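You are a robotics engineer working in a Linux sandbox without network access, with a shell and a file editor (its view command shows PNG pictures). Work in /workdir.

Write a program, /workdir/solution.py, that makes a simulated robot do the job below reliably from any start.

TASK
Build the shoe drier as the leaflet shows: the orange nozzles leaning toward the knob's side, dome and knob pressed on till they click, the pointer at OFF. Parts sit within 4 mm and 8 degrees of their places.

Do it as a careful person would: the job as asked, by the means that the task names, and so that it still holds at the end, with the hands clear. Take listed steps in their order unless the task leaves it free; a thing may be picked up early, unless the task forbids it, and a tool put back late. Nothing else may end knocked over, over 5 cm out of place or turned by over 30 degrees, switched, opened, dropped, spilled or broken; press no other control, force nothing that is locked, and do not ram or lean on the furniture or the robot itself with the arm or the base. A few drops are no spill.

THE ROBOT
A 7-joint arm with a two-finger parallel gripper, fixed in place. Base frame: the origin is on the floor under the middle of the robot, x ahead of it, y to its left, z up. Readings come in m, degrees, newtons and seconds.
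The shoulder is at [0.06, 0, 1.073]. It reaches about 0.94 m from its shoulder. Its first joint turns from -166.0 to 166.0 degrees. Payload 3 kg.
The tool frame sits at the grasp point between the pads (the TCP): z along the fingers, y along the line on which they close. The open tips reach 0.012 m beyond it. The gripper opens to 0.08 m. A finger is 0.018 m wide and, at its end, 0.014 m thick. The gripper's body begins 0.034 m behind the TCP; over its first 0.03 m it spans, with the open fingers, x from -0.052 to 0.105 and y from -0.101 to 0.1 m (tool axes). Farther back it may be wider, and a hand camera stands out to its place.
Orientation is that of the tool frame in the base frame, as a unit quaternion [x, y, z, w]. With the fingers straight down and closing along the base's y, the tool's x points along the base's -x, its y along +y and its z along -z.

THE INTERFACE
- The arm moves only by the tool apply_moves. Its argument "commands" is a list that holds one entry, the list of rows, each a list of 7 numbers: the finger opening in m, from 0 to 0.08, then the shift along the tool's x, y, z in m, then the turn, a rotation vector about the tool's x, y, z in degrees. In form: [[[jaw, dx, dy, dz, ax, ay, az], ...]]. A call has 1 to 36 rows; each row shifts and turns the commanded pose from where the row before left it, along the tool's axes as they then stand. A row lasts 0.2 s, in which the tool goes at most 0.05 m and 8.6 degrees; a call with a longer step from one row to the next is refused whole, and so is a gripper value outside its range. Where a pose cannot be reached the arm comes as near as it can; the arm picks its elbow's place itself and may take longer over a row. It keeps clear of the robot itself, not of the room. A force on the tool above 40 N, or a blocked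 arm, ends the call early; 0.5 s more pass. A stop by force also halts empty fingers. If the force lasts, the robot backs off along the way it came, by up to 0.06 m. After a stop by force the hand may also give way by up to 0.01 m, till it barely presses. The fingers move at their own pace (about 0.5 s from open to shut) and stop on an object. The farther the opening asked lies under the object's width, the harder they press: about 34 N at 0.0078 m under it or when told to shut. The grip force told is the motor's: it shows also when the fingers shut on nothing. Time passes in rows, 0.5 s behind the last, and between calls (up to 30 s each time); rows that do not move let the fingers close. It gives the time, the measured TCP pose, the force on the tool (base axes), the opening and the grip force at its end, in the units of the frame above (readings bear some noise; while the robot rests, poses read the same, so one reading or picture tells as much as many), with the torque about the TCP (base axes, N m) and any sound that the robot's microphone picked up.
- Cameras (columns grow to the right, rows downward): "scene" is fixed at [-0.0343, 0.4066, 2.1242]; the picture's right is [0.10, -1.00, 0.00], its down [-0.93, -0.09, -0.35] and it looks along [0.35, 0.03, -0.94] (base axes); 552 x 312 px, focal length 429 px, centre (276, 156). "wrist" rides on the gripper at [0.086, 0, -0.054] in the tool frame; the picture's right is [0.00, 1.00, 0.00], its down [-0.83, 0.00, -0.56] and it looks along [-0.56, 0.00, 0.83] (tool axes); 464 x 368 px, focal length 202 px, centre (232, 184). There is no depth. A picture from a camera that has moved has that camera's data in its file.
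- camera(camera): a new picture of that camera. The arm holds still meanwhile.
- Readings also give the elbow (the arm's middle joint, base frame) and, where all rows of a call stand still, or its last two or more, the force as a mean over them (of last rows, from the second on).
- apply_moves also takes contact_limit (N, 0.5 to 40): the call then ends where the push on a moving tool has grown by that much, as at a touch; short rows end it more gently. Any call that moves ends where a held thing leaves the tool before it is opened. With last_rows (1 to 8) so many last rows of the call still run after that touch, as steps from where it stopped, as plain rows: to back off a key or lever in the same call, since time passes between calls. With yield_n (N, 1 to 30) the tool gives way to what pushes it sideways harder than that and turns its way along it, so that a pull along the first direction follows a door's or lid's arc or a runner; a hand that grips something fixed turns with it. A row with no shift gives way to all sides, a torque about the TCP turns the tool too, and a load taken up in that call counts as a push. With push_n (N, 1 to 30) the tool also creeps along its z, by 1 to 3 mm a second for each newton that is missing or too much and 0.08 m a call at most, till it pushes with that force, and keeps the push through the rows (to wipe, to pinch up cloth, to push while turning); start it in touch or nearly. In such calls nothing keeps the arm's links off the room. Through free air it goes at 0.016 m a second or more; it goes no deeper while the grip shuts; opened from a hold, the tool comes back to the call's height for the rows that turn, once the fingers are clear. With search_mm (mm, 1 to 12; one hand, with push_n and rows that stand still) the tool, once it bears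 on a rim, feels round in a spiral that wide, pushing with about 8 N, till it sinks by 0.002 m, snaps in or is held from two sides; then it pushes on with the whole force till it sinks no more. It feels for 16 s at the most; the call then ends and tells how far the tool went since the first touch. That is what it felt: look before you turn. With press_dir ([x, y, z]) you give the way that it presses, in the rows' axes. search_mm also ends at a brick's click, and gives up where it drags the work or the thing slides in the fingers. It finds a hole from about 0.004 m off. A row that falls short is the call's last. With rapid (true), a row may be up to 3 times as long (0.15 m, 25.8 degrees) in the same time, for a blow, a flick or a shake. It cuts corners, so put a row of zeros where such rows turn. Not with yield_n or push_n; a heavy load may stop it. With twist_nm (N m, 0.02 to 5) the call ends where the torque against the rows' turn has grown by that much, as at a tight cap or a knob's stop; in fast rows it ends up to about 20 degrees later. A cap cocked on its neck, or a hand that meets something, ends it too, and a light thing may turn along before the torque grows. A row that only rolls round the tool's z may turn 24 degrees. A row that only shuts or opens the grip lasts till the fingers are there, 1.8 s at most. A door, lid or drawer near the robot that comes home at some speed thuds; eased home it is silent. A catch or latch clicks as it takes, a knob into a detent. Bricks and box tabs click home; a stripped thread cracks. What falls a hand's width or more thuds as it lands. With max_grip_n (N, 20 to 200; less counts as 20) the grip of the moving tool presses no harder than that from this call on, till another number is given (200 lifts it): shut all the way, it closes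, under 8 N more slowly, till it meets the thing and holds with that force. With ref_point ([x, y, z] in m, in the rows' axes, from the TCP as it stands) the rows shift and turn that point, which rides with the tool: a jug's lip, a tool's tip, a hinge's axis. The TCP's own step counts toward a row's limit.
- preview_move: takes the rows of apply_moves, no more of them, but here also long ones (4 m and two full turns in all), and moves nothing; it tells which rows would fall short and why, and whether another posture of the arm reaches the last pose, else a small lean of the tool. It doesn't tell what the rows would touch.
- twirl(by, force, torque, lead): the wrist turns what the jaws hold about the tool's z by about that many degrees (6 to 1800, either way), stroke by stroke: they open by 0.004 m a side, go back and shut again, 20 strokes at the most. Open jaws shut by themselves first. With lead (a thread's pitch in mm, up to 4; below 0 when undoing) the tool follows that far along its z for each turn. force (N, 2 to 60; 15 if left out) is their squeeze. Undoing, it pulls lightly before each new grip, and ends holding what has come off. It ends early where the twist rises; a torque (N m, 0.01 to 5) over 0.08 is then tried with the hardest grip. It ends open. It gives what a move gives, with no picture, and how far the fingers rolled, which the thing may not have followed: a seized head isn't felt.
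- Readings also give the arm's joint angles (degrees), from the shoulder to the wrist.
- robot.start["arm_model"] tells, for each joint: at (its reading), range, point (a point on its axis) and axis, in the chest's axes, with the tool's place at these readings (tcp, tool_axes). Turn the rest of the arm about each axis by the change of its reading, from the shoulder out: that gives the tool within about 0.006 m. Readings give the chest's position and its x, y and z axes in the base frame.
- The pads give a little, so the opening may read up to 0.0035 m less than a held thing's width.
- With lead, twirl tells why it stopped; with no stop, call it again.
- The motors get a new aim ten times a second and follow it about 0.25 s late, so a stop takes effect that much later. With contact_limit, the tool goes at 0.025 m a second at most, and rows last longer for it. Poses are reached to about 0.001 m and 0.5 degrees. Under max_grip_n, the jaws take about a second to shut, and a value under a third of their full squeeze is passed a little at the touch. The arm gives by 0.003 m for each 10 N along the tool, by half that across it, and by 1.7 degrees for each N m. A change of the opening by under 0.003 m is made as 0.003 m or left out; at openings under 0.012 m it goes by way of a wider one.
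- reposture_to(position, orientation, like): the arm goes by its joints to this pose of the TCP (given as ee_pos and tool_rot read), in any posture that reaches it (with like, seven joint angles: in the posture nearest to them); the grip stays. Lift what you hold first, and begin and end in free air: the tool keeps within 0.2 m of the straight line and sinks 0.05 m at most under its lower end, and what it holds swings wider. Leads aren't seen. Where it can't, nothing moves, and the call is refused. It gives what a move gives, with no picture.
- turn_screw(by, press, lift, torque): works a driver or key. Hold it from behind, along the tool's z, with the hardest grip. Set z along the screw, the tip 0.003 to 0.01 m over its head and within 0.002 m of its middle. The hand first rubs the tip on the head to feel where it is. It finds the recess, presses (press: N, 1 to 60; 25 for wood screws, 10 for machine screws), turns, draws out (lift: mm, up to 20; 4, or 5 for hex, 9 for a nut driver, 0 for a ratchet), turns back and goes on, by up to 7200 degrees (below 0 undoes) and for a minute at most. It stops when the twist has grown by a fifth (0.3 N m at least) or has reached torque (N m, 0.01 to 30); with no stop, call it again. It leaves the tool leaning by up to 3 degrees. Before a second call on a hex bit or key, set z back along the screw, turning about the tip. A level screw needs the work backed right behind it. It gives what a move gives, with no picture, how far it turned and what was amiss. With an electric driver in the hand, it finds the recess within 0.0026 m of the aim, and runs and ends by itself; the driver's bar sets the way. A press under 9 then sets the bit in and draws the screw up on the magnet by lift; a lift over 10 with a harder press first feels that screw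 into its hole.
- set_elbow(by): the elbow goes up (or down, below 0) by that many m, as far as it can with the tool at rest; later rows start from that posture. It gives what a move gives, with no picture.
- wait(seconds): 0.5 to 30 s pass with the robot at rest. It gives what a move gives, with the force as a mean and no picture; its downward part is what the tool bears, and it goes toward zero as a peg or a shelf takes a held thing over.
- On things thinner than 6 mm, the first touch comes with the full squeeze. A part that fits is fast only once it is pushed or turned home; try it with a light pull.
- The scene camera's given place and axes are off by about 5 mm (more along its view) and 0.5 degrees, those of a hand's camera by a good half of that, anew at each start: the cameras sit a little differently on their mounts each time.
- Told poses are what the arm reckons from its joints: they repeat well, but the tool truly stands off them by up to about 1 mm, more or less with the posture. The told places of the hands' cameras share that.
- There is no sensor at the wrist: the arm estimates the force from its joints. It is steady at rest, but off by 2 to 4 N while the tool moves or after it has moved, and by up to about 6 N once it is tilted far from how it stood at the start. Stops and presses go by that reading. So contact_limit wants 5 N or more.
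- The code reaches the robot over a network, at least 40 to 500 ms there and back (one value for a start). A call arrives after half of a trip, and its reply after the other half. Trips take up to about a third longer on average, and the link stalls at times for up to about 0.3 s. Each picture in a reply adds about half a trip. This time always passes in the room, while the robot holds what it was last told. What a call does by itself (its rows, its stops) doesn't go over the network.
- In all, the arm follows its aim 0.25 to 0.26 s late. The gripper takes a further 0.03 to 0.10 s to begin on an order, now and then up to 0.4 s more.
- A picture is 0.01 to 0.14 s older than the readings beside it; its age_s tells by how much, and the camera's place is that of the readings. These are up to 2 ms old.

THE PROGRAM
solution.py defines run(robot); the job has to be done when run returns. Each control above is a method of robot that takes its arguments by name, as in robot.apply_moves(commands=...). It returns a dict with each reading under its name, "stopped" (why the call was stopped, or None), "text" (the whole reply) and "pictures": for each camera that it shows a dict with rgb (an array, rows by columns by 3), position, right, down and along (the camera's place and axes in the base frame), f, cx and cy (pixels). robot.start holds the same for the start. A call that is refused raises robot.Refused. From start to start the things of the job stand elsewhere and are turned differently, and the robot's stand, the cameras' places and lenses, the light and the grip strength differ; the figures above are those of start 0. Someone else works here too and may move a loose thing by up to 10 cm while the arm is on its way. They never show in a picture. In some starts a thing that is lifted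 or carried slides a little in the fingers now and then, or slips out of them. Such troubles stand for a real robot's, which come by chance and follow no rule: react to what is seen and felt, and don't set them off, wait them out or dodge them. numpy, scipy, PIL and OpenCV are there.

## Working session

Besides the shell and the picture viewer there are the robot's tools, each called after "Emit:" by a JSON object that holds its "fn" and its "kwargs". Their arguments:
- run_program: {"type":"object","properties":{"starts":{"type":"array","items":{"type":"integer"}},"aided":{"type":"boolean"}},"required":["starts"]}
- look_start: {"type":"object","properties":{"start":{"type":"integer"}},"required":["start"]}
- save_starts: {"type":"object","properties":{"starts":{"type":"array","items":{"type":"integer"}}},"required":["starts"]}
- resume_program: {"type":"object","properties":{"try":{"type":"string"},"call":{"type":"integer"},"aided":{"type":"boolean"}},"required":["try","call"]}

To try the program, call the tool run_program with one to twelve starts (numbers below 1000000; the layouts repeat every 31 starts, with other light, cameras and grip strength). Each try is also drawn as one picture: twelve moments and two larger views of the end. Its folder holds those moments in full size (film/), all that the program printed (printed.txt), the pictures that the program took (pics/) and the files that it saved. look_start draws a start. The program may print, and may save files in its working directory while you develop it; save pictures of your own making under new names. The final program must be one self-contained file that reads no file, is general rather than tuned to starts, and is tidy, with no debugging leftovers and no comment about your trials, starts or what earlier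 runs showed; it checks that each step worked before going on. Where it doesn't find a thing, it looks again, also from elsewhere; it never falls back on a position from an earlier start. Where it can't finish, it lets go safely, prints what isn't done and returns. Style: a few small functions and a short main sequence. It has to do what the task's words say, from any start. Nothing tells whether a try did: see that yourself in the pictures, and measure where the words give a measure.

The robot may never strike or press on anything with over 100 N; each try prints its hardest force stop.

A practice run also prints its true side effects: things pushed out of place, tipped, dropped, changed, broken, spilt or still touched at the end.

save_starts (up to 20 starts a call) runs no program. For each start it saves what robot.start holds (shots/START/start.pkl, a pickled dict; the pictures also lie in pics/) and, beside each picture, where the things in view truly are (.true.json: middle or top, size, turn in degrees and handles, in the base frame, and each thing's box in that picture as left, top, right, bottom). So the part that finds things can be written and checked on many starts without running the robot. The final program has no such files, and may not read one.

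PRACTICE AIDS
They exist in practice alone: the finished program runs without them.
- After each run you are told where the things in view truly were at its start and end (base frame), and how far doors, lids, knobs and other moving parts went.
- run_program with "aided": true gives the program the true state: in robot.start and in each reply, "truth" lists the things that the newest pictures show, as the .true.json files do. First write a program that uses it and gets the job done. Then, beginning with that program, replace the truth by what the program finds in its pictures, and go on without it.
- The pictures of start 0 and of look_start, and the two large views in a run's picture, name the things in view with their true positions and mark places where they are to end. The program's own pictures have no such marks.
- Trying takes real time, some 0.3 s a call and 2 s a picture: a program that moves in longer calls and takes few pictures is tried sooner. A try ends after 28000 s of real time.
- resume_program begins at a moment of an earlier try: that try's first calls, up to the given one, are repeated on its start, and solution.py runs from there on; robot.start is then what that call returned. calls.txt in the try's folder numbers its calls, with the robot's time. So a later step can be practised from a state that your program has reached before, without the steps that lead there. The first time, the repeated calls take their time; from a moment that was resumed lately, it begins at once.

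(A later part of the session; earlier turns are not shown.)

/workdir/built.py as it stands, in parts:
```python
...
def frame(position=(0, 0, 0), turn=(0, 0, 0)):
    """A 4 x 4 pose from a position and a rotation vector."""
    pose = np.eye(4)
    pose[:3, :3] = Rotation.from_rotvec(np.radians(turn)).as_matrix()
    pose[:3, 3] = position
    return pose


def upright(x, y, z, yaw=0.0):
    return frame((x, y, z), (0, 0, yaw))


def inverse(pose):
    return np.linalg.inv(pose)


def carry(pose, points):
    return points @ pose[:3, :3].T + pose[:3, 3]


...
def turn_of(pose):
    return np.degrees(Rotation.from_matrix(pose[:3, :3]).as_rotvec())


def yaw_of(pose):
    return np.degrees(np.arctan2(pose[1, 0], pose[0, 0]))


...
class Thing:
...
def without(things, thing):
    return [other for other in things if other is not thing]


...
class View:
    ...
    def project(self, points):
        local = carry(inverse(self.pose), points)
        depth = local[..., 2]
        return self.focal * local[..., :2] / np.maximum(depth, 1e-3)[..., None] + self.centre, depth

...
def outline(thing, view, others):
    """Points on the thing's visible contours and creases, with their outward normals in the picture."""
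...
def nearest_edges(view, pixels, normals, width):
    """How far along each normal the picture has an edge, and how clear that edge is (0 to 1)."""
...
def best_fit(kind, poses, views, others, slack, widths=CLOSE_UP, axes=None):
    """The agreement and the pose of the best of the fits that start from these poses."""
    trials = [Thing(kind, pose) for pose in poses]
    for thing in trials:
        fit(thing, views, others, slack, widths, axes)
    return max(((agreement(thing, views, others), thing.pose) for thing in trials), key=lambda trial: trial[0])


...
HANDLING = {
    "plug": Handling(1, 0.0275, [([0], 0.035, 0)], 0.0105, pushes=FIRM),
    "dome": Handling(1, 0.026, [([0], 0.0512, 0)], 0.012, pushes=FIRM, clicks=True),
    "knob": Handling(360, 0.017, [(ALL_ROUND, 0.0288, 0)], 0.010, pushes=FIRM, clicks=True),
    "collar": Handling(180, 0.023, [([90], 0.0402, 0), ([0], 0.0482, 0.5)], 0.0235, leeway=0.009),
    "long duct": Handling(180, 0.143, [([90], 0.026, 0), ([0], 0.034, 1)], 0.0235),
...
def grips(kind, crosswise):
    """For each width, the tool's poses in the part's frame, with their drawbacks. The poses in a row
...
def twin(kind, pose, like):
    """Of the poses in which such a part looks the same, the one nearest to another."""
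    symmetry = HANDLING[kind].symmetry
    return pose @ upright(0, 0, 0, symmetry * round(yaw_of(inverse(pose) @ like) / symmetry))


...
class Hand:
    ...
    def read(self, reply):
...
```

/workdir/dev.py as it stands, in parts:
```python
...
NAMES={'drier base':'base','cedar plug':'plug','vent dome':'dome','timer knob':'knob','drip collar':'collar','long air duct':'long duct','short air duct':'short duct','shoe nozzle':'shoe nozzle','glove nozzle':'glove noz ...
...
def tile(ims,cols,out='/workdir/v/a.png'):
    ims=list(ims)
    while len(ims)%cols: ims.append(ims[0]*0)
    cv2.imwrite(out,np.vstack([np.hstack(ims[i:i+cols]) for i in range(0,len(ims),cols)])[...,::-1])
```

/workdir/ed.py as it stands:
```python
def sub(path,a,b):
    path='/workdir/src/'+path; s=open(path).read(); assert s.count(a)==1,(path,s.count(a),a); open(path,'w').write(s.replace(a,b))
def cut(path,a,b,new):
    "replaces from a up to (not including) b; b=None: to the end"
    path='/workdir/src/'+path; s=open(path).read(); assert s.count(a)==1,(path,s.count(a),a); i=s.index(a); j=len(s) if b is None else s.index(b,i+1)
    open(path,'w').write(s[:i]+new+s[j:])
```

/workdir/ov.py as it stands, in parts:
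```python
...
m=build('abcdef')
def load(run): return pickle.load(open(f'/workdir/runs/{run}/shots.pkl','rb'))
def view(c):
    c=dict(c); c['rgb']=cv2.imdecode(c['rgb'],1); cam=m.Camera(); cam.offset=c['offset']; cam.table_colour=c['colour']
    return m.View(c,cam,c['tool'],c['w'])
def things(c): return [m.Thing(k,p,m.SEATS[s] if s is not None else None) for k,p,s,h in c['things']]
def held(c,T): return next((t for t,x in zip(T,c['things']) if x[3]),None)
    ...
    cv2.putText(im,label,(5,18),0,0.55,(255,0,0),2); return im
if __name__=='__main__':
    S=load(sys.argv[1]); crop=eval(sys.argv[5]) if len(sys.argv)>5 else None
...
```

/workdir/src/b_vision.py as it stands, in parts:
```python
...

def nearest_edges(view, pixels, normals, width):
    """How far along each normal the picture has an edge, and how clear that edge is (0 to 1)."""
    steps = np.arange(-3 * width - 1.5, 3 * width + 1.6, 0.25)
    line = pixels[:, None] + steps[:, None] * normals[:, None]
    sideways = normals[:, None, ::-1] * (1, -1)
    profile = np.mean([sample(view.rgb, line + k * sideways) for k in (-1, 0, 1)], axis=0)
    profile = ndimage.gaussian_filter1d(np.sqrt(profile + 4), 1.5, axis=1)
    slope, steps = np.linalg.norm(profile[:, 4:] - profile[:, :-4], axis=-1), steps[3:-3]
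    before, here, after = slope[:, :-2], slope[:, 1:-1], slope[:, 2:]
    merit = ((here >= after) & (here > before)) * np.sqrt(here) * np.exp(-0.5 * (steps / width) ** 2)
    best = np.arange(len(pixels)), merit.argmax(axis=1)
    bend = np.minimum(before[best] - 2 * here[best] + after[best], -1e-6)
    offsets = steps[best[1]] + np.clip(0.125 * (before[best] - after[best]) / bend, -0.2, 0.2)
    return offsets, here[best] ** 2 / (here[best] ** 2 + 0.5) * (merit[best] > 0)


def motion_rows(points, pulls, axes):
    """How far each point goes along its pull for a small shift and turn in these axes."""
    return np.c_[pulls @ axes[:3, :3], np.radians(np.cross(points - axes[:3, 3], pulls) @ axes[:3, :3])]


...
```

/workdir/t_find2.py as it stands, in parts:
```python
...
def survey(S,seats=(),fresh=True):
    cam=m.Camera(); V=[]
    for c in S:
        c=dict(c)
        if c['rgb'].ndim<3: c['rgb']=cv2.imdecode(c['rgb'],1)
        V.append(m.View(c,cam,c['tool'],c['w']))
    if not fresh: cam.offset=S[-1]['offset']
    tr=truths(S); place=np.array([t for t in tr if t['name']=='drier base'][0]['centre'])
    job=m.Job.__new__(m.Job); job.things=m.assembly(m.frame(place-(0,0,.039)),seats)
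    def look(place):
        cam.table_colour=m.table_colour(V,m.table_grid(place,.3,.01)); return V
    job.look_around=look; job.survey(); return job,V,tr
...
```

```bash
cd /workdir && sed -n '403,413p' runs/022_start28/log.txt | cut -c1-330; echo; sed -n '618,690p' runs/022_start24/log.txt | cut -c1-150; echo; sed -n '506,516p' runs/022_start25/log.txt | cut -c1-330; echo;  sed -n '58,78p' runs/022_start30/log.txt | cut -c1-230
```

```text
   #230 app t471.5 [728.2, -95.9, 967.8] F[-1.6, 0.0, 0.0] w0.0259 {'contact_limit': 7}     
 > insert long duct
   #231 app t473.3 [728.2, -95.7, 961.3] F[-1.6, 0.0, 2.0] w0.0259 {'contact_limit': 7}  CL   
  > wriggle 
   #232 app t480.5 [728.5, -96.7, 961.3] F[-3.0, -0.8, 9.3] w0.0259 {'push_n': 9}     
  > search 
   #233 app t487.7 [727.9, -99.4, 937.8] F[-0.7, 0.4, 0.1] w0.0259 {'push_n': 9}  stopped in row 2: it sank and bears again, or is held from two sides; the commanded pose is now the measured one  ['the tool went since the first touch: [-0.0011, -0.0026, -0.0236]'] 
  = insert True clicked False d[-0.4, -5.3, -0.1] r[-0.7, -0.0, -0.2]
   #234 app t489.2 [727.8, -99.3, 937.8] F[-0.5, 0.1, -0.2] w0.042      
 > sits long duct
   #235 shot 58

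   #325 app t648.4 [842.9, 25.0, 791.8] F[1.2, 1.4, 1.6] w0.0363 {'contact_limit': 8}     
 > inspect glove nozzle
   #326 shot 77
     settle glove nozzle a0.72 d[-0.0, 0.1, -0.6] r[0.0, 0.0, -0.0]
   #327 app t650.4 [842.7, 25.0, 791.8] F[-0.9, 2.1, 2.5] w0.0363      
   #328 app t651.9 [842.8, 25.0, 791.9] F[-0.8, 2.0, 2.6] w0.0204      
   #329 app t654.0 [842.4, 24.9, 836.8] F[-1.0, 2.4, -0.3] w0.0204      
> mount glove nozzle
   #330 app t656.1 [842.7, 24.3, 984.0] F[-0.5, 1.8, 1.8] w0.0204      
   #331 rep t659.3 [751.7, 179.1, 995.0] F[-1.0, 0.4, 1.3] w0.0204    [15.3, 33.6, -1.1, 81.5, 0.8, 64.8, -14.5]  
   #332 rep t662.5 [592.9, 272.4, 983.5] F[0.6, 1.8, 1.3] w0.0204    [29.2, 13.9, -2.3, 113.8, 1.1, 52.2, 72.8]  
   #333 app t663.8 [592.8, 272.3, 984.5] F[0.3, 0.9, 1.4] w0.0204      
   #334 shot 78
     fit base d[0.2, -0.6, 0.7] r[0.0, -0.0, -0.1] a0.81
     fit short duct d[0.0, 0.0, -0.0] r[0.2, -0.1, 0.1] a0.60
 > line_up glove nozzle
     fit base d[0.0, -0.0, 0.7] r[0.0, -0.0, -0.0] a0.82
     grip d[1.6, -2.0, -1.3] r[-1.0, -0.6, 1.0] a0.47 MULTI
   #335 app t667.5 [592.1, 272.0, 954.5] F[0.5, 0.8, 2.4] w0.0204 {'contact_limit': 7}     
   #336 shot 79
     fit base d[0.2, 0.2, 0.3] r[-0.0, -0.0, -0.0] a0.82
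     grip d[2.9, -1.6, -4.1] r[-0.1, -0.7, -0.4] a0.45 MULTI
   #337 app t670.4 [589.7, 274.2, 958.4] F[-0.6, 0.6, 1.1] w0.0204 {'contact_limit': 7}     
   #338 shot 80
     fit base d[-0.0, -0.1, 0.4] r[0.0, 0.0, -0.0] a0.84
     grip d[0.2, -0.5, -0.1] r[-0.2, -0.1, -0.4] a0.50 
   #339 app t672.2 [590.0, 273.6, 959.4] F[-0.6, 0.9, 0.9] w0.0204 {'contact_limit': 7}     
 > insert glove nozzle
   #340 app t674.5 [590.8, 274.2, 947.7] F[-0.1, 1.4, 1.5] w0.0204 {'contact_limit': 7}  CL   
  = insert True clicked False d[1.1, -0.0, 12.8] r[-0.0, -0.1, -0.0]
   #341 app t676.2 [589.8, 273.8, 947.8] F[1.0, 1.0, 1.6] w0.0363      
 > sits glove nozzle
   #342 shot 81
  TRUTH glove nozzle [0.585, 0.281, 0.922] -47.0 tilt 19 d0.020 held
     fit base d[-0.1, 0.0, 0.2] r[0.0, 0.0, 0.0] a0.84
     fit glove nozzle d[-0.6, 0.3, 7.4] r[-0.9, 0.4, 1.2] a0.37
  = sits False d[1.1, -0.4, 13.1] r[0.2, -0.1, 0.0]
   #343 app t678.1 [590.9, 274.2, 947.7] F[-0.1, 1.2, 1.4] w0.0363 {'contact_limit': 7}     
   #344 app t679.6 [590.9, 274.2, 947.6] F[-1.1, 1.8, 2.2] w0.0196      
 > insert glove nozzle
   #345 app t681.1 [591.3, 274.4, 947.6] F[-0.5, 0.6, 2.6] w0.0196 {'contact_limit': 7}  CL   
  > wriggle 
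   #346 app t688.5 [591.4, 274.5, 947.5] F[-1.1, -0.1, 8.5] w0.0196 {'push_n': 9}     
  = insert True clicked False d[1.4, 0.5, 12.7] r[0.1, 0.1, -0.5]
   #347 app t690.7 [591.4, 274.3, 947.5] F[-0.1, 0.0, 0.5] w0.0366      
 > sits glove nozzle
   #348 shot 82
  TRUTH glove nozzle [0.586, 0.281, 0.922] -47.0 tilt 18 d0.001 held
     fit base d[0.1, 0.0, 0.4] r[0.0, 0.0, 0.0] a0.83
     fit glove nozzle d[-0.2, 0.2, 7.7] r[-0.7, 0.4, 0.6] a0.34
  = sits False d[1.3, -0.0, 13.0] r[0.4, 0.0, -0.5]
   #349 app t692.6 [591.1, 275.3, 943.6] F[1.3, 0.6, 0.7] w0.0366 {'contact_limit': 7}     
   #350 app t694.1 [591.1, 275.2, 943.6] F[1.2, 0.6, 0.7] w0.02      
 > insert glove nozzle
   #351 app t695.6 [591.0, 275.0, 943.6] F[-1.0, 0.5, 1.7] w0.02 {'contact_limit': 7}  CL   
  > wriggle 
   #352 app t703.0 [591.6, 275.4, 943.3] F[-2.7, 0.9, 11.0] w0.02 {'push_n': 9}     
  > search 
   #353 app t720.1 [593.1, 273.8, 942.3] F[-1.3, 0.3, 9.5] w0.0204 {'push_n': 9}    ['the tool went since the first touch: [0.0015, -0.0016, -0.0011]'
  = insert True clicked False d[3.4, -1.4, 11.5] r[-0.3, 0.0, -1.4]
   #354 app t722.0 [593.0, 273.7, 942.3] F[-2.2, 1.8, 1.2] w0.0363      
 > sits glove nozzle
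   #355 shot 83
  TRUTH glove nozzle [0.59, 0.278, 0.922] -47.0 tilt 10 d0.005 held
     fit base d[-0.2, 0.1, 0.2] r[0.1, 0.1, -0.0] a0.84
     fit glove nozzle d[1.0, -0.2, 6.8] r[-0.1, -0.1, -0.2] a0.25
  = sits False d[3.6, -1.9, 11.7] r[-0.0, -0.0, -1.3]
   #356 app t723.9 [592.3, 273.2, 937.9] F[-0.2, 1.5, 1.5] w0.0363 {'contact_limit': 7}     
   #357 app t725.5 [592.1, 273.5, 938.0] F[-0.4, 1.8, 3.3] w0.0207      
 > insert glove nozzle
   #358 app t727.0 [592.8, 274.1, 937.7] F[-2.0, 0.4, 1.4] w0.0207 {'contact_limit': 7}  CL   
  > wriggle 
   #359 app t734.3 [592.8, 273.9, 936.9] F[0.5, 0.0, 7.5] w0.0207 {'push_n': 9}     

  = approach True strain 0.0 lean -0 w 0.0180
> take short duct
   #275 app t567.7 [755.3, 231.1, 859.4] F[-1.2, -0.7, 0.9] w0.034      
   #276 app t570.0 [755.1, 231.2, 825.7] F[-0.6, 0.3, -0.6] w0.034 {'contact_limit': 8}     
 > inspect short duct
   #277 shot 64
     settle short duct a0.80 d[0.3, -0.0, 0.3] r[0.0, 0.0, 0.3]
   #278 app t572.2 [756.5, 231.9, 825.0] F[-0.2, -2.2, -1.6] w0.034      
   #279 app t573.4 [756.4, 231.9, 824.7] F[0.1, 0.3, -0.3] w0.018   stopped in row 1: the force on the tool passed its limit at 40 N (the readings are from after the stop); the commanded pose is now the measured one   
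   #280 app t575.6 [756.4, 231.8, 870.3] F[-0.6, 0.1, -0.6] w0.018      
> mount short duct

     fit base d[-0.0, 0.0, -0.8] r[0.1, -0.0, 0.0] a0.79
     grip d[-0.7, 1.1, 0.2] r[0.3, 0.4, -0.3] a0.74 
   #45 app t90.1 [302.5, 347.0, 838.0] F[-1.3, -1.2, -0.3] w0.0348 {'contact_limit': 7}     
   #46 shot 12
     fit base d[0.2, 0.1, -0.8] r[0.1, 0.1, 0.0] a0.78
     grip d[-0.0, -0.5, 0.4] r[-0.4, 0.1, -0.1] a0.70 
   #47 app t91.3 [301.6, 346.6, 836.1] F[-1.5, -2.4, 0.9] w0.0348 {'contact_limit': 7}     
 > insert plug
   #48 app t92.7 [302.3, 346.0, 831.9] F[-0.9, -0.8, 1.1] w0.0348 {'contact_limit': 7}  CL   
   #49 app t96.2 [302.7, 345.7, 823.2] F[-1.5, -3.5, 0.4] w0.0348 {'contact_limit': 28}  CL   
   #50 app t98.7 [302.4, 345.3, 823.2] F[-4.1, -4.9, 2.4] w0.0348 {'contact_limit': 33}  CL   
  > wriggle 
   #51 app t105.9 [302.0, 345.8, 823.2] F[-3.3, -6.5, 10.9] w0.0348 {'push_n': 9}     
   #52 app t108.2 [301.9, 346.2, 823.1] F[-2.4, -3.6, 3.5] w0.0348 {'contact_limit': 28}  stopped in row 9: the force on the tool passed its limit at 43 N (the readings are from after the stop); the commanded pose is now the measu
  = insert True clicked False d[-0.0, -0.8, 2.5] r[-0.2, 0.4, -0.3]
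   #53 app t110.1 [301.9, 346.2, 823.1] F[-1.8, -1.6, 0.1] w0.0508      
 > sits plug
   #54 shot 13
     fit base d[-0.5, -0.5, -0.8] r[-0.0, 0.1, 0.1] a0.79
     fit plug d[0.4, -0.2, 2.4] r[0.2, 0.5, -0.5] a0.65
  = sits True d[0.0, 0.0, 0.0] r[0.0, 0.0, 0.0]
```

```bash
cd /workdir && export OMP_NUM_THREADS=1 && sed -n '690,725p' runs/022_start24/log.txt | cut -c1-150; python ov.py 022_start24 77,78,80,81,83,84 1.5 3 "(100,0,364,260)"
```

```text
   #359 app t734.3 [592.8, 273.9, 936.9] F[0.5, 0.0, 7.5] w0.0207 {'push_n': 9}     
  > search 
   #360 app t750.6 [592.8, 266.7, 934.2] F[3.9, 4.4, 10.5] w0.0207 {'push_n': 9}    ['the tool went since the first touch: [-0.0005, -0.007, -0.0025]'
  = insert True clicked False d[5.0, -7.8, 7.7] r[0.3, -1.1, -1.5]
   #361 app t752.7 [591.9, 266.7, 934.3] F[0.0, 0.1, 2.0] w0.0366      
 > sits glove nozzle
   #362 shot 84
     fit base d[0.2, -0.0, 0.2] r[0.0, 0.0, -0.0] a0.82
     fit glove nozzle d[0.1, -0.5, -1.6] r[0.7, 0.9, -0.4] a0.46
  = sits True d[0.0, 0.0, 0.0] r[0.0, 0.0, -0.0]
   #363 app t755.6 [591.2, 264.7, 974.7] F[0.7, 1.7, 0.9] w0.0366      
> survey 
   #364 app t758.1 [591.8, 265.5, 1159.6] F[-0.9, 2.3, -0.2] w0.0366      
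   #365 rep t760.9 [571.9, 136.9, 1160.0] F[-1.2, 2.0, 1.4] w0.0366    [19.2, 0.6, -4.3, 102.8, 0.1, 86.4, -0.3]  
   #366 app t762.2 [571.9, 137.0, 1160.2] F[-0.2, 1.6, 0.6] w0.0366      
   #367 shot 85
   #368 rep t765.7 [401.1, 405.0, 1160.5] F[-0.9, 0.7, -0.4] w0.0366    [35.8, 0.6, 14.1, 102.8, 0.0, 86.5, 0.1]  
   #369 app t767.8 [401.3, 406.7, 1159.6] F[-0.8, 0.0, -0.5] w0.0366      
   #370 shot 86
   #371 rep t770.2 [263.4, 490.2, 1159.4] F[-0.4, 2.2, 0.9] w0.0366    [44.3, 1.0, 23.4, 102.6, -0.5, 86.6, 0.4]  
   #372 rep t772.5 [106.4, 528.2, 1160.2] F[-0.6, -0.1, 1.3] w0.0366    [52.6, 0.9, 32.6, 102.7, -0.4, 86.6, 0.3]  
   #373 app t773.8 [106.3, 528.1, 1160.1] F[-0.9, 1.8, 1.9] w0.0366      
   #374 shot 87
   #375 rep t779.7 [166.8, 752.8, 1160.4] F[-2.3, 0.3, 2.2] w0.0366    [79.1, 30.3, 4.2, 67.0, -2.3, 67.7, -178.9]  
   #376 app t781.2 [165.9, 752.2, 1139.7] F[-0.2, -0.3, 1.0] w0.0366      
   #377 shot 88
   #378 rep t783.8 [452.8, 650.8, 1139.9] F[-0.8, 0.2, 0.3] w0.0366    [58.7, 30.0, 0.3, 70.4, 0.0, 64.7, -180.2]  
   #379 app t785.0 [451.3, 651.3, 1140.1] F[0.1, 0.1, 1.3] w0.0366      
   #380 shot 89
   #381 rep t788.1 [666.6, 457.7, 1140.1] F[-1.3, 0.0, 0.5] w0.0366    [35.6, 30.0, 2.1, 70.3, -1.3, 64.9, -179.4]  
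   #382 app t790.2 [667.6, 455.9, 1139.9] F[-2.5, 0.8, 3.9] w0.0366      
   #383 shot 90
   #384 rep t792.4 [786.8, 220.6, 1140.0] F[-0.8, 1.5, 0.7] w0.0366    [18.8, 29.7, -2.7, 71.0, 1.9, 64.3, -180.9]  
   #385 app t793.7 [787.1, 222.4, 1139.8] F[-1.2, 0.3, 1.5] w0.0366      
   #386 shot 91
   #387 rep t797.5 [551.1, 397.3, 1139.9] F[-0.3, 0.5, 2.2] w0.0366    [40.7, 13.0, -1.9, 91.4, 0.4, 75.7, -90.2]  
```

View /workdir/v/a.png

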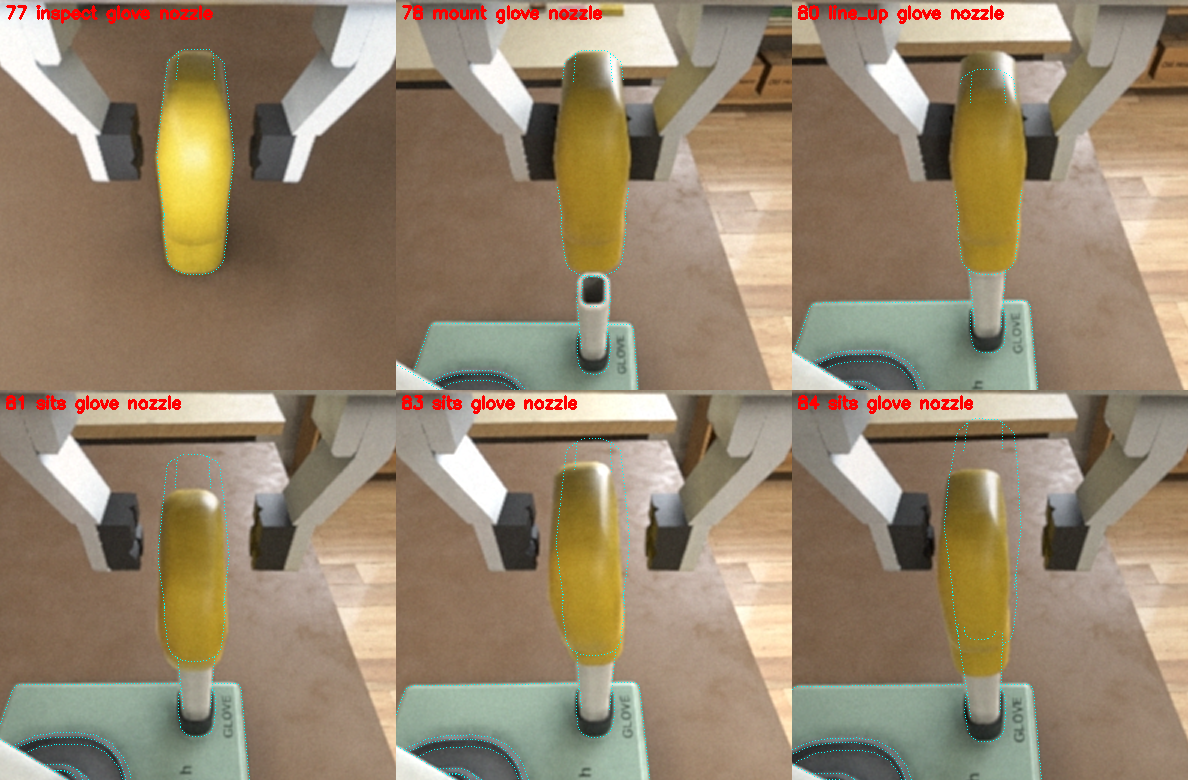

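```bash
cd /workdir && export OMP_NUM_THREADS=1 OPENBLAS_NUM_THREADS=1 && cat > t_grip0.py <<'E'
"""collects the in-hand shots: the first one of each mount, with the pose expected from the take, and the truth"""
from ov import *
import os
out=[]
for d in sorted(glob.glob('/workdir/runs/0[12]*/shots.pkl')):
    run=d.split('/')[-2]
    if int(run[:3]) in (10,11,12,15,16,18,19,20): continue
    S=load(run)
    if not S or 'things' not in S[0]: continue
    for i,c in enumerate(S):
        if c['name'].startswith('mount') and c['truth'] and S[i-1]['name'].startswith('inspect'):
            seq=[c]+[x for x in S[i+1:i+2] if x['name'].startswith('line_up')]
            out.append((run,i,S[i-1],seq))
pickle.dump(out,open('v/grips.pkl','wb')); print(len(out))
E
python t_grip0.py; cat > t_grip.py <<'E'
from ov import *
D=pickle.load(open('v/grips.pkl','rb'))
def tru(c,p):
    t=min([t for t in c['truth'] if NAMES.get(t['name'])==p.kind],key=lambda t:np.linalg.norm(t['centre']-p.middle),default=None)
    return t if t and np.linalg.norm(t['centre']-p.middle)<.03 else None
rows={}
for run,i,pre,seq in D:
    c=seq[0]; T=things(c); p=held(c,T); t=tru(c,p)
    if not t: continue
    v=view(c); R=m.upright(0,0,0,m.yaw_of(c['tool'])+180)[:3,:3]
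    e0=(t['centre']-p.middle)@R*1000
    s,pose=m.best_fit(p.kind,[p.pose],[v],m.without(T,p),m.IN_HAND,axes=m.frame(c['tool'][:3,3]))
    d=(m.Thing(p.kind,pose).middle-p.middle)@R*1000; r=m.turn_of(pose@m.inverse(p.pose))@R
    g=m.inverse(c['tool'])@p.pose; y0=-m.carry(g,np.array([0,0,m.HANDLING[p.kind].height]))[1]*1000
    rows.setdefault(p.kind,[]).append((run,i,e0,d,r,s,t['tilt'],y0))
np.set_printoptions(precision=1,suppress=True)
for k,R in rows.items():
    ok=[r for r in R if abs(r[2][2])<1.8 and r[6]<2]
    e=np.array([r[2] for r in ok]); d=np.array([r[3] for r in ok]); rr=np.array([r[4] for r in ok]); s=np.array([r[5] for r in ok])
    print(k,len(R),'pre err',e.mean(0),e.std(0),'fit err',(e-d).mean(0),(e-d).std(0),'turn',rr.mean(0),rr.std(0),'a %.2f min %.2f'%(s.mean(),s.min()))
    for r in R:
        if not any(r is o for o in ok) or np.linalg.norm(r[2]-r[3])>2.2: print('    ',r[0],r[1],'true',r[2],'fit',r[3],r[4],'a%.2f'%r[5],'tilt',r[6])
E
python t_grip.py
```

```text
78
plug 7 pre err [ 1.6 -0.2  0.1] [0.9 0.4 0.5] fit err [1.  0.  0.3] [0.7 0.3 0.4] turn [-0.1  0.   0. ] [0.2 0.4 0.4] a 0.68 min 0.62
     021_start16 47 true [ 0.9 -1.2  0. ] fit [-0.5 -0.9  0.1] [-0.4  0.2  0.4] a0.72 tilt 179
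dome 7 pre err [1.6 0.2 0.1] [0.6 0.3 0.4] fit err [ 1.3 -0.1 -0.4] [0.7 0.8 0.5] turn [0.1 0.  0.4] [0.2 0.3 0.8] a 0.70 min 0.58
     021_start16 52 true [2.  0.  0.2] fit [-0.2  1.3  1.3] [ 0.  -0.1  1.7] a0.77 tilt 0
knob 7 pre err [ 1.8  0.3 -0.2] [0.9 0.5 0.6] fit err [ 1.6  0.2 -0.5] [0.6 0.7 0.6] turn [-0.   0.1 -0. ] [0.3 0.4 0.7] a 0.73 min 0.68
     022_start24 21 true [ 2.6 -0.2  0.1] fit [ 0.6 -1.3  0.4] [ 0.  -0.  -0.4] a0.68 tilt 1
     022_start25 21 true [ 0.8  0.1 -0.4] fit [-0.7 -0.1  1.2] [ 0.3 -0.1 -0.4] a0.78 tilt 0
     022_start29 22 true [ 3.2  0.4 -0.2] fit [ 1.  -0.5  0.3] [-0.4  0.3 -0.7] a0.75 tilt 0
     022_start30 21 true [1.9 0.2 0.4] fit [-0.4  0.6  0.5] [-0.1  0.   0.1] a0.72 tilt 0
collar 14 pre err [0.9 0.  0.1] [1.  0.5 0.4] fit err [ 0.5 -0.1  0.3] [0.5 0.8 0.6] turn [-0.  -0.  -0.3] [0.2 0.5 0.6] a 0.56 min 0.43
long duct 13 pre err [0.9 0.1 0.1] [0.8 0.6 0.4] fit err [1.4 0.4 0.3] [0.6 0.5 0.6] turn [0.  0.  0.2] [0.2 0.3 1.4] a 0.73 min 0.68
     022_start2 48 true [ 1.1  0.3 -0.3] fit [-1.2 -0.5  0.3] [ 0.  -0.4 -1.1] a0.74 tilt 0
     022_start2 54 true [ 0.9 -0.1 -0.4] fit [-1.9 -0.2 -0.4] [ 0.  -0.3  0.8] a0.72 tilt 0
shoe nozzle 10 pre err [0.8 0.2 0.2] [0.5 0.6 0.4] fit err [ 0.6 -0.   0. ] [0.5 0.8 0.5] turn [-0.2 -0.3  0.1] [0.5 0.3 0.5] a 0.65 min 0.52
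short duct 10 pre err [ 1.1 -0.   0.3] [0.6 0.7 0.5] fit err [0.8 0.3 0.5] [0.6 0.3 0.6] turn [-0.1 -0.1 -0. ] [0.2 0.3 0.6] a 0.67 min 0.58
     022_start30 74 true [ 1.  -0.2  1.6] fit [-0.8 -0.1  0.1] [-0.1 -0.5  0.2] a0.67 tilt 1
glove nozzle 10 pre err [ 0.  -0.   0.2] [0.6 0.5 0.4] fit err [-0.3  0.1  0.7] [0.6 0.7 0.5] turn [-0.  -0.5 -0.1] [0.2 0.7 0.4] a 0.57 min 0.47
```

```bash
cd /workdir && export OMP_NUM_THREADS=1 OPENBLAS_NUM_THREADS=1 && cat > t_grip2.py <<'E'
from ov import *
D=pickle.load(open('v/grips.pkl','rb')); ims=[]; eb=[]
for run,i,pre,seq in D:
    c=seq[0]; T=things(c); p=held(c,T); v=view(c); R=m.upright(0,0,0,m.yaw_of(c['tool'])+180)[:3,:3]
    t=[t for t in c['truth'] if t['name']=='drier base']
    if t:
        s,pose=m.best_fit('base',[T[0].pose],[v],T[1:],m.UNDER_HAND); eb.append((t[0]['centre']-m.Thing('base',pose).middle)@R*1000)
    if p.kind==sys.argv[1] and len(ims)<6 and (run=='022_start24' or len(ims)%2==0 or 1):
        S=4; im=cv2.resize(v.rgb.astype(np.uint8),None,fx=S,fy=S,interpolation=cv2.INTER_CUBIC)
        P,N=m.outline(p,v,T); px=v.project(P)[0]; off,w=m.nearest_edges(v,px,N,1.5)
        for u,n,o,ww in zip(px,N,off,w):
            a=((u+.5)*S).astype(int); b=((u+n*o+.5)*S).astype(int)
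            cv2.circle(im,tuple(map(int,a)),1,(0,255,255),-1); cv2.circle(im,tuple(map(int,b)),1,(255,0,0) if ww>.3 else (0,0,255),-1)
        im=np.ascontiguousarray(im[::-1,::-1][20*S:200*S,(232-eval(sys.argv[2]))*S:(232+eval(sys.argv[2]))*S]); cv2.putText(im,run,(5,18),0,.55,(255,0,0),2); ims.append(im)
print('base err',np.mean(eb,0).round(2),np.std(eb,0).round(2))
tile(ims[-4:],4)
E
python t_grip2.py "glove nozzle" 42
```

```text
base err [-0.1   0.24 -4.14] [0.89 0.88 0.5 ]
```

View /workdir/v/a.png

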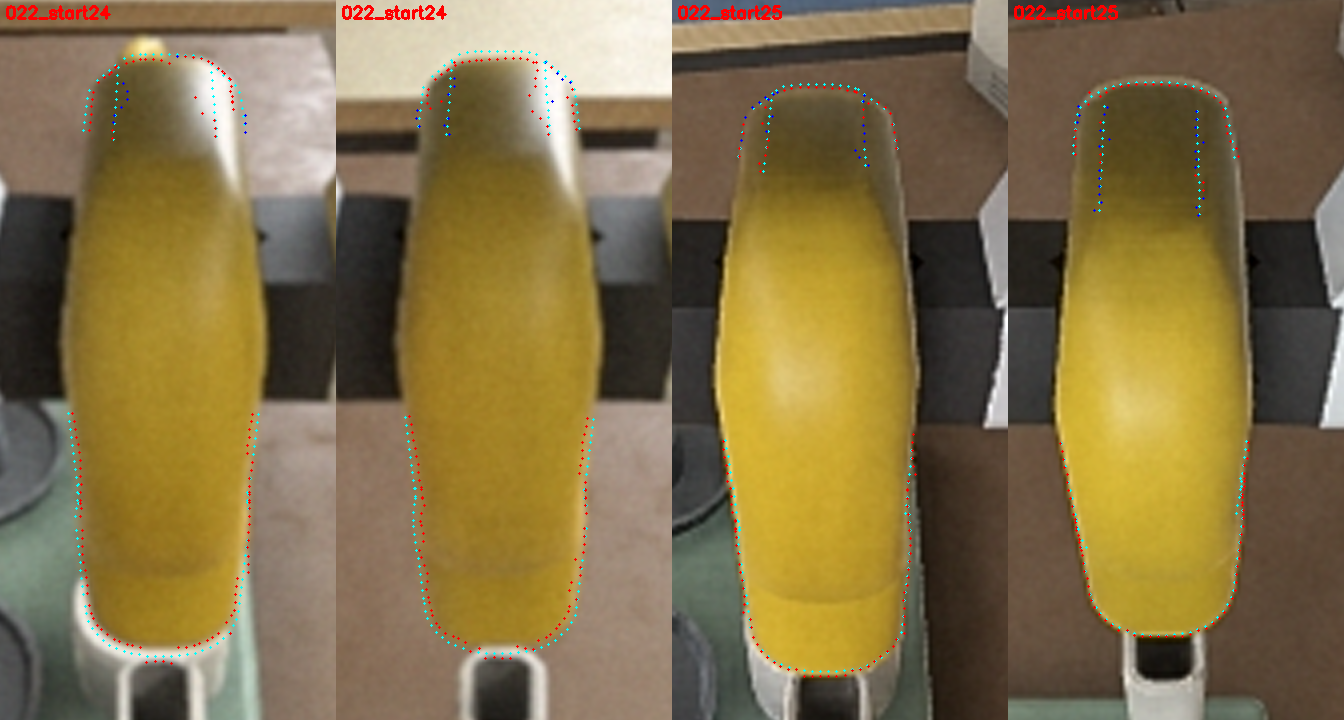

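```bash
cd /workdir && export OMP_NUM_THREADS=1 OPENBLAS_NUM_THREADS=1 && cat > t_bias.py <<'E'
from ov import *
np.set_printoptions(precision=1,suppress=True)
rows={}; byrun={}
for d in sorted(glob.glob('/workdir/runs/02[1-9]*/shots.pkl'))+sorted(glob.glob('/workdir/runs/0[3-9]*/shots.pkl')):
    run=d.split('/')[-2]; S=load(run)
    for i,c in enumerate(S[:-1]):
        if c['name'].startswith('sits') and not S[i+1]['name'].startswith(('sits','line')):
            T=things(c); v=view(c); R=m.upright(0,0,0,m.yaw_of(c['tool'])+180)[:3,:3]; k=c['name'][5:]
            p=min([t for t in T if t.kind==k],key=lambda t:np.linalg.norm(t.middle-c['tool'][:3,3]))
            s,b=m.best_fit('base',[T[0].pose],[v],T[1:],m.UNDER_HAND); g=m.twin(k,b@p.seat.place,p.pose)
            s,q=m.best_fit(k,[g],[v],m.without(T,p),(.002,.002,.001,1,1,3),axes=m.frame(c['tool'][:3,3]))
            e=(q[:3,3]-g[:3,3])@R*1000; top=(m.carry(q,m.HANDLING[k].height*m.UP)-m.carry(g,m.HANDLING[k].height*m.UP))@R*1000
            rows.setdefault(k,[]).append(np.r_[e,top,s]); byrun.setdefault(run,[]).append(np.r_[e,top,s])
for k,r in list(rows.items())+list(byrun.items()): r=np.array(r); print(f'{k:13}',len(r),'foot',r.mean(0)[:3],r.std(0)[:3],'grip',r.mean(0)[3:6],r.std(0)[3:6],'a %.2f %.2f'%(r[:,6].mean(),r[:,6].min()))
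E
python t_bias.py; grep -h -o "cam \[.*bare" runs/022*/log.txt | uniq | head -20
```

```text
plug          7 foot [-0.9  0.1  1.2] [0.5 0.4 0.7] grip [-1.1  0.1  1.2] [0.4 0.4 0.7] a 0.66 0.59
dome          7 foot [-1.7 -0.   1. ] [0.1 0.1 0.3] grip [-1.5  0.   1. ] [0.1 0.1 0.3] a 0.63 0.44
knob          7 foot [-1.6 -0.   1. ] [0.3 0.1 0.5] grip [-1.6 -0.   1. ] [0.3 0.1 0.5] a 0.67 0.63
collar        14 foot [-0.1  0.   0.3] [0.3 0.3 0.2] grip [-0.2  0.   0.3] [0.3 0.3 0.2] a 0.61 0.52
long duct     13 foot [-2.6  0.  -0.2] [1.4 0.3 0.1] grip [-1.1 -0.  -0.2] [0.6 0.3 0.1] a 0.74 0.66
shoe nozzle   10 foot [ 0.  -0.1 -0.1] [0.5 0.3 0.6] grip [-0.1 -0.1 -0.1] [0.6 0.2 0.6] a 0.65 0.60
short duct    10 foot [-2.   0.  -0.3] [1.3 0.2 0.3] grip [-1.1  0.  -0.3] [0.6 0.2 0.3] a 0.64 0.55
glove nozzle  10 foot [ 0.6  0.1 -1. ] [0.6 0.5 0.5] grip [ 0.6 -0.  -1. ] [0.6 0.3 0.5] a 0.58 0.45
021_start16   6 foot [-0.9  0.1  0.8] [0.9 0.3 0.7] grip [-1.   0.1  0.8] [0.8 0.3 0.7] a 0.74 0.65
022_start2    13 foot [-1.  0.  0.] [1.7 0.3 0.8] grip [-0.5 -0.   0. ] [0.9 0.3 0.8] a 0.63 0.50
022_start24   13 foot [-1.   0.  -0.2] [1.7 0.3 0.8] grip [-0.4 -0.  -0.2] [1.1 0.2 0.8] a 0.59 0.44
022_start25   13 foot [-0.7  0.1  0.2] [0.6 0.3 0.6] grip [-0.7  0.   0.2] [0.6 0.3 0.6] a 0.72 0.65
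022_start28   7 foot [-1.3  0.2  0.3] [1.2 0.3 0.4] grip [-1.1  0.2  0.3] [0.7 0.3 0.4] a 0.65 0.59
022_start29   13 foot [-1.2  0.   0. ] [1.5 0.3 0.7] grip [-0.7  0.   0. ] [0.8 0.3 0.7] a 0.63 0.52
022_start30   13 foot [-1.  -0.1  0.2] [1.2 0.2 0.9] grip [-0.6 -0.2  0.2] [0.7 0.2 0.9] a 0.63 0.55
cam [-0.0, 2.0, 3.1] [-0.23  0.17 -0.1 ] bare
cam [0.2, -2.2, 1.6] [-0.18 -0.4  -0.11] bare
cam [-2.0, 0.5, 0.6] [-0.14 -0.06 -0.11] bare
cam [1.3, -1.8, -4.3] [0.14 0.15 0.26] bare
cam [-1.9, -2.1, 5.0] [ 0.27  0.38 -0.11] bare
cam [-0.6, -2.1, 6.1] [-0.31 -0.12  0.08] bare
cam [1.5, -0.7, 1.3] [ 0.27 -0.11  0.2 ] bare
cam [1.2, -0.6, 1.3] [ 0.28 -0.1   0.22] bare
cam [1.1, -0.1, 1.4] [ 0.35 -0.07  0.21] bare
cam [1.7, -1.4, 1.0] [ 0.18 -0.13  0.19] bare
cam [1.0, -0.8, 1.3] [ 0.25 -0.07  0.27] bare
cam [1.6, -0.9, 1.4] [ 0.24 -0.11  0.19] bare
cam [1.8, -0.7, 1.3] [ 0.25 -0.15  0.2 ] bare
cam [1.9, -0.3, 1.5] [ 0.32 -0.14  0.23] bare
cam [1.8, -1.0, 1.4] [ 0.21 -0.13  0.19] bare
cam [1.2, -0.6, 1.3] [ 0.28 -0.08  0.24] bare
cam [1.5, -0.9, 1.3] [ 0.23 -0.12  0.21] bare
cam [1.8, -1.0, 1.4] [ 0.2  -0.15  0.21] bare
```

```bash
cd /workdir && export OMP_NUM_THREADS=1 OPENBLAS_NUM_THREADS=1 && cat > t_bias.py <<'E'
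from ov import *
import os
np.set_printoptions(precision=1,suppress=True,linewidth=200,floatmode='fixed',sign=' ')
def seated():
    if os.path.exists('v/seated.pkl'): return pickle.load(open('v/seated.pkl','rb'))
    out=[]
    for d in sorted(glob.glob('/workdir/runs/02[1-9]*/shots.pkl'))+sorted(glob.glob('/workdir/runs/0[3-9]*/shots.pkl')):
        run=d.split('/')[-2]; S=load(run)
        out+=[(run,c) for i,c in enumerate(S[:-1]) if c['name'].startswith('sits') and not S[i+1]['name'].startswith(('sits','line'))]
    pickle.dump(out,open('v/seated.pkl','wb')); return out
def report():
    rows={}
    for run,c in seated():
        T=things(c); v=view(c); R=m.upright(0,0,0,m.yaw_of(c['tool'])+180)[:3,:3]; k=c['name'][5:]
        p=min([t for t in T if t.kind==k],key=lambda t:np.linalg.norm(t.middle-c['tool'][:3,3]))
        s,b=m.best_fit('base',[T[0].pose],[v],T[1:],m.UNDER_HAND); g=m.twin(k,b@p.seat.place,p.pose)
        s,q=m.best_fit(k,[g],[v],m.without(T,p),(.002,.002,.001,1,1,3),axes=m.frame(c['tool'][:3,3]))
        e=(q[:3,3]-g[:3,3])@R*1000; top=(m.carry(q,m.HANDLING[k].height*m.UP)-m.carry(g,m.HANDLING[k].height*m.UP))@R*1000
        rows.setdefault(k,[]).append(np.r_[e,top,s])
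    for k,r in rows.items(): r=np.array(r); print(f'{k:13}{len(r):3}','foot',r.mean(0)[:3],r.std(0)[:3],'grip',r.mean(0)[3:6],r.std(0)[3:6],'a %.2f %.2f'%(r[:,6].mean(),r[:,6].min()))
if __name__=='__main__': report()
E
cat > t_gam.py <<'E'
from t_bias import *
import inspect
src=open('src/b_vision.py').read(); f=src[src.index('def nearest_edges'):src.index('def motion_rows')]
for g in (1,1.6):
    exec(f.replace('np.sqrt(profile + 4)',f'(profile/128)**{g}*5.7/{g}'),m.__dict__); print(g); report()
E
python t_gam.py
```

```text
1
plug           7 foot [-1.2  0.1  1.4] [ 0.4  0.4  0.6] grip [-1.3  0.1  1.4] [ 0.4  0.4  0.6] a 0.67 0.61
dome           7 foot [-1.6 -0.0  1.1] [ 0.1  0.1  0.3] grip [-1.4 -0.0  1.1] [ 0.1  0.1  0.3] a 0.63 0.44
knob           7 foot [-1.8  0.0  1.3] [ 0.3  0.1  0.4] grip [-1.8 -0.0  1.3] [ 0.2  0.2  0.4] a 0.64 0.60
collar        14 foot [-0.2  0.0  0.3] [ 0.3  0.3  0.2] grip [-0.2  0.0  0.3] [ 0.3  0.3  0.2] a 0.58 0.49
long duct     13 foot [-1.8  0.0 -0.1] [ 1.0  0.3  0.1] grip [-1.0 -0.0 -0.1] [ 0.5  0.3  0.1] a 0.74 0.65
shoe nozzle   10 foot [-0.2  0.0  0.2] [ 0.4  0.3  0.5] grip [-0.3 -0.1  0.2] [ 0.5  0.3  0.5] a 0.66 0.60
short duct    10 foot [-1.0 -0.0 -0.3] [ 0.7  0.1  0.3] grip [-0.8  0.0 -0.3] [ 0.4  0.2  0.3] a 0.65 0.58
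glove nozzle  10 foot [ 0.3  0.0 -0.7] [ 0.5  0.4  0.4] grip [ 0.2 -0.1 -0.7] [ 0.5  0.3  0.4] a 0.58 0.51
1.6
plug           7 foot [-1.3  0.1  1.5] [ 0.4  0.4  0.6] grip [-1.4  0.1  1.5] [ 0.4  0.4  0.6] a 0.65 0.56
dome           7 foot [-1.5 -0.0  1.1] [ 0.1  0.1  0.3] grip [-1.3 -0.0  1.1] [ 0.1  0.0  0.3] a 0.62 0.44
knob           7 foot [-2.0  0.1  1.5] [ 0.2  0.2  0.4] grip [-2.0  0.0  1.5] [ 0.2  0.2  0.4] a 0.58 0.52
collar        14 foot [-0.3  0.0  0.3] [ 0.4  0.3  0.2] grip [-0.3 -0.0  0.3] [ 0.4  0.4  0.2] a 0.52 0.43
long duct     13 foot [-0.7  0.0 -0.1] [ 1.1  0.3  0.1] grip [-0.9 -0.0 -0.1] [ 0.5  0.2  0.1] a 0.73 0.65
shoe nozzle   10 foot [-0.4  0.1  0.4] [ 0.3  0.4  0.4] grip [-0.5 -0.0  0.4] [ 0.3  0.4  0.4] a 0.66 0.58
short duct    10 foot [-0.3 -0.0 -0.3] [ 0.7  0.1  0.3] grip [-0.6 -0.0 -0.3] [ 0.4  0.2  0.3] a 0.63 0.56
glove nozzle  10 foot [ 0.1 -0.0 -0.4] [ 0.4  0.3  0.3] grip [ 0.1 -0.1 -0.4] [ 0.4  0.3  0.3] a 0.58 0.48
```

```bash
cd /workdir && export OMP_NUM_THREADS=1 OPENBLAS_NUM_THREADS=1 && cp -r src src_v2 && python - <<'E'
from ed import *
sub('b_vision.py','profile = ndimage.gaussian_filter1d(np.sqrt(profile + 4), 1.5, axis=1)','profile = ndimage.gaussian_filter1d(profile ** 1.5 / (3 * profile.mean(axis=1, keepdims=True) + 12), 1.5, axis=1)')
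E
python t_bias.py; cat > t_res.py <<'E'
"""mean residuals of the seated parts' outlines at their true seats, drawn on one shot per kind (x8)"""
from t_bias import *
ims=[]
for k in sys.argv[1].split(','):
    acc=[]; first=None
    for run,c in seated():
        if c['name'][5:]!=k: continue
        T=things(c); v=view(c)
        p=min([t for t in T if t.kind==k],key=lambda t:np.linalg.norm(t.middle-c['tool'][:3,3]))
        s,b=m.best_fit('base',[T[0].pose],[v],T[1:],m.UNDER_HAND); p.pose=m.twin(k,b@p.seat.place,p.pose)
        P,N=m.outline(p,v,T); px,dep=v.project(P); off,w=m.nearest_edges(v,px,N,2)
        R=m.upright(0,0,0,m.yaw_of(c['tool'])+180)[:3,:3]; L=(P-p.pose[:3,3])@R*1000
        acc.append(np.c_[L,off*dep/v.focal*1000,w,N,dep])
        if first is None or run=='022_start25': first=(v,px,N,off,w)
    A=np.vstack(acc); A=A[A[:,4]>.3]; H=A[:,2].max(); print(k,'H',H.round(1))
    for name,sel in (('top far',(A[:,2]>H-4)&(A[:,0]>3)&(abs(A[:,6])>.8)),('top near',(A[:,2]>H-4)&(A[:,0]<-3)&(abs(A[:,6])>.8)),('side high',(A[:,2]>H*.5)&(abs(A[:,5])>.9)),('side low',(A[:,2]<H*.5)&(abs(A[:,5])>.9)),('foot',(A[:,2]<H*.5)&(abs(A[:,6])>.8))):
        for sg in (1,-1):
            s2=sel&((A[:,6]*sg>0) if 'side' not in name else sg>0)
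            if s2.sum()>10: print(f'   {name:10} n_y{sg:+d} n{s2.sum():4d} z {np.median(A[s2,2]):.1f} x {np.median(A[s2,0]):.1f} outward {np.median(A[s2,3]):.2f} mm  iqr {np.subtract(*np.percentile(A[s2,3],[75,25])):.2f}')
    v,px,N,off,w=first; S=4; im=cv2.resize(v.rgb.astype(np.uint8),None,fx=S,fy=S,interpolation=cv2.INTER_CUBIC)
    for u,n,o,ww in zip(px,N,off,w):
        a=((u+.5)*S).astype(int); b=((u+n*o+.5)*S).astype(int)
        cv2.circle(im,tuple(map(int,a)),1,(0,255,255),-1); cv2.circle(im,tuple(map(int,b)),1,(255,0,0) if ww>.3 else (0,0,255),-1)
    ims.append(np.ascontiguousarray(im[::-1,::-1][20*S:210*S,(232-58)*S:(232+58)*S]))
tile(ims[:3],3)
E
python t_res.py "plug,dome,knob,long duct,short duct,glove nozzle,shoe nozzle"
```

```text
plug           7 foot [-1.4  0.1  1.6] [ 0.4  0.4  0.6] grip [-1.5  0.1  1.6] [ 0.3  0.4  0.6] a 0.72 0.68
dome           7 foot [-1.5 -0.0  1.1] [ 0.1  0.1  0.3] grip [-1.4 -0.0  1.1] [ 0.1  0.0  0.3] a 0.64 0.46
knob           7 foot [-2.2  0.0  1.6] [ 0.2  0.1  0.4] grip [-2.1  0.0  1.6] [ 0.2  0.2  0.4] a 0.68 0.64
collar        14 foot [-0.3  0.0  0.3] [ 0.3  0.3  0.2] grip [-0.3  0.0  0.3] [ 0.3  0.4  0.2] a 0.61 0.52
long duct     13 foot [-0.8  0.0 -0.1] [ 1.2  0.3  0.1] grip [-0.9 -0.0 -0.1] [ 0.5  0.2  0.1] a 0.75 0.66
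shoe nozzle   10 foot [-0.3  0.0  0.3] [ 0.3  0.4  0.5] grip [-0.5 -0.1  0.3] [ 0.4  0.3  0.5] a 0.68 0.62
short duct    10 foot [-0.5  0.0 -0.2] [ 0.6  0.1  0.3] grip [-0.7 -0.0 -0.2] [ 0.4  0.2  0.3] a 0.65 0.60
glove nozzle  10 foot [ 0.2 -0.0 -0.6] [ 0.5  0.3  0.4] grip [ 0.3 -0.1 -0.6] [ 0.4  0.3  0.4] a 0.60 0.50
plug H 31.0
   top far    n_y+1 n 149 z 31.0 x 14.2 outward 0.50 mm  iqr 0.34
   side high  n_y+1 n 253 z 25.4 x -3.4 outward 0.39 mm  iqr 0.62
   side low   n_y+1 n  74 z 11.8 x -3.5 outward 0.49 mm  iqr 0.60
dome H 37.4
   top far    n_y+1 n 263 z 37.3 x 18.7 outward 0.41 mm  iqr 0.40
   side high  n_y+1 n 305 z 30.9 x -7.1 outward 0.42 mm  iqr 0.13
   side low   n_y+1 n 200 z 8.5 x -8.4 outward 0.46 mm  iqr 0.11
   foot       n_y-1 n 176 z 0.5 x -24.0 outward 0.61 mm  iqr 0.26
knob H 20.2
   top far    n_y+1 n 197 z 20.0 x 11.3 outward 0.40 mm  iqr 0.34
   top far    n_y-1 n  13 z 20.1 x 5.5 outward 0.45 mm  iqr 0.11
   top near   n_y-1 n  13 z 20.0 x -4.3 outward 0.00 mm  iqr 0.24
   side high  n_y+1 n 200 z 18.2 x -1.6 outward 0.45 mm  iqr 0.73
   side low   n_y+1 n 137 z 3.6 x -2.5 outward 0.72 mm  iqr 0.46
   foot       n_y-1 n 148 z 0.3 x -13.3 outward 0.63 mm  iqr 0.27
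long duct H 160.1
   top far    n_y+1 n 667 z 160.0 x 13.9 outward -0.22 mm  iqr 0.56
   top near   n_y+1 n 350 z 160.0 x -14.3 outward -0.29 mm  iqr 0.35
   side high  n_y+1 n1967 z 141.2 x -8.5 outward 0.05 mm  iqr 0.58
   side low   n_y+1 n 462 z 55.2 x -8.6 outward 0.20 mm  iqr 0.45
short duct H 100.0
   top far    n_y+1 n 261 z 100.0 x 9.4 outward -0.38 mm  iqr 0.46
   top far    n_y-1 n  31 z 100.0 x 9.3 outward 0.33 mm  iqr 0.88
   top near   n_y+1 n 152 z 100.0 x -9.1 outward -0.64 mm  iqr 0.38
   side high  n_y+1 n1029 z 87.0 x -4.7 outward -0.08 mm  iqr 0.46
   side low   n_y+1 n 273 z 37.1 x -4.7 outward 0.14 mm  iqr 0.27
glove nozzle H 69.7
   top far    n_y+1 n  77 z 69.7 x 10.8 outward -0.64 mm  iqr 0.37
   side high  n_y+1 n1072 z 55.7 x -10.8 outward -0.15 mm  iqr 0.61
   side low   n_y+1 n 300 z 14.5 x -5.1 outward -0.08 mm  iqr 0.75
   foot       n_y-1 n 144 z -0.0 x -15.3 outward 0.15 mm  iqr 0.51
shoe nozzle H 61.5
   top far    n_y+1 n  15 z 61.5 x 43.6 outward -0.18 mm  iqr 0.12
   top near   n_y-1 n 128 z 61.5 x -43.8 outward 0.29 mm  iqr 0.64
   side high  n_y+1 n 618 z 54.0 x -4.3 outward 0.22 mm  iqr 0.56
   side low   n_y+1 n 317 z 16.1 x -11.7 outward -0.06 mm  iqr 0.56
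   foot       n_y-1 n 171 z -0.0 x -20.3 outward 0.08 mm  iqr 0.42
```

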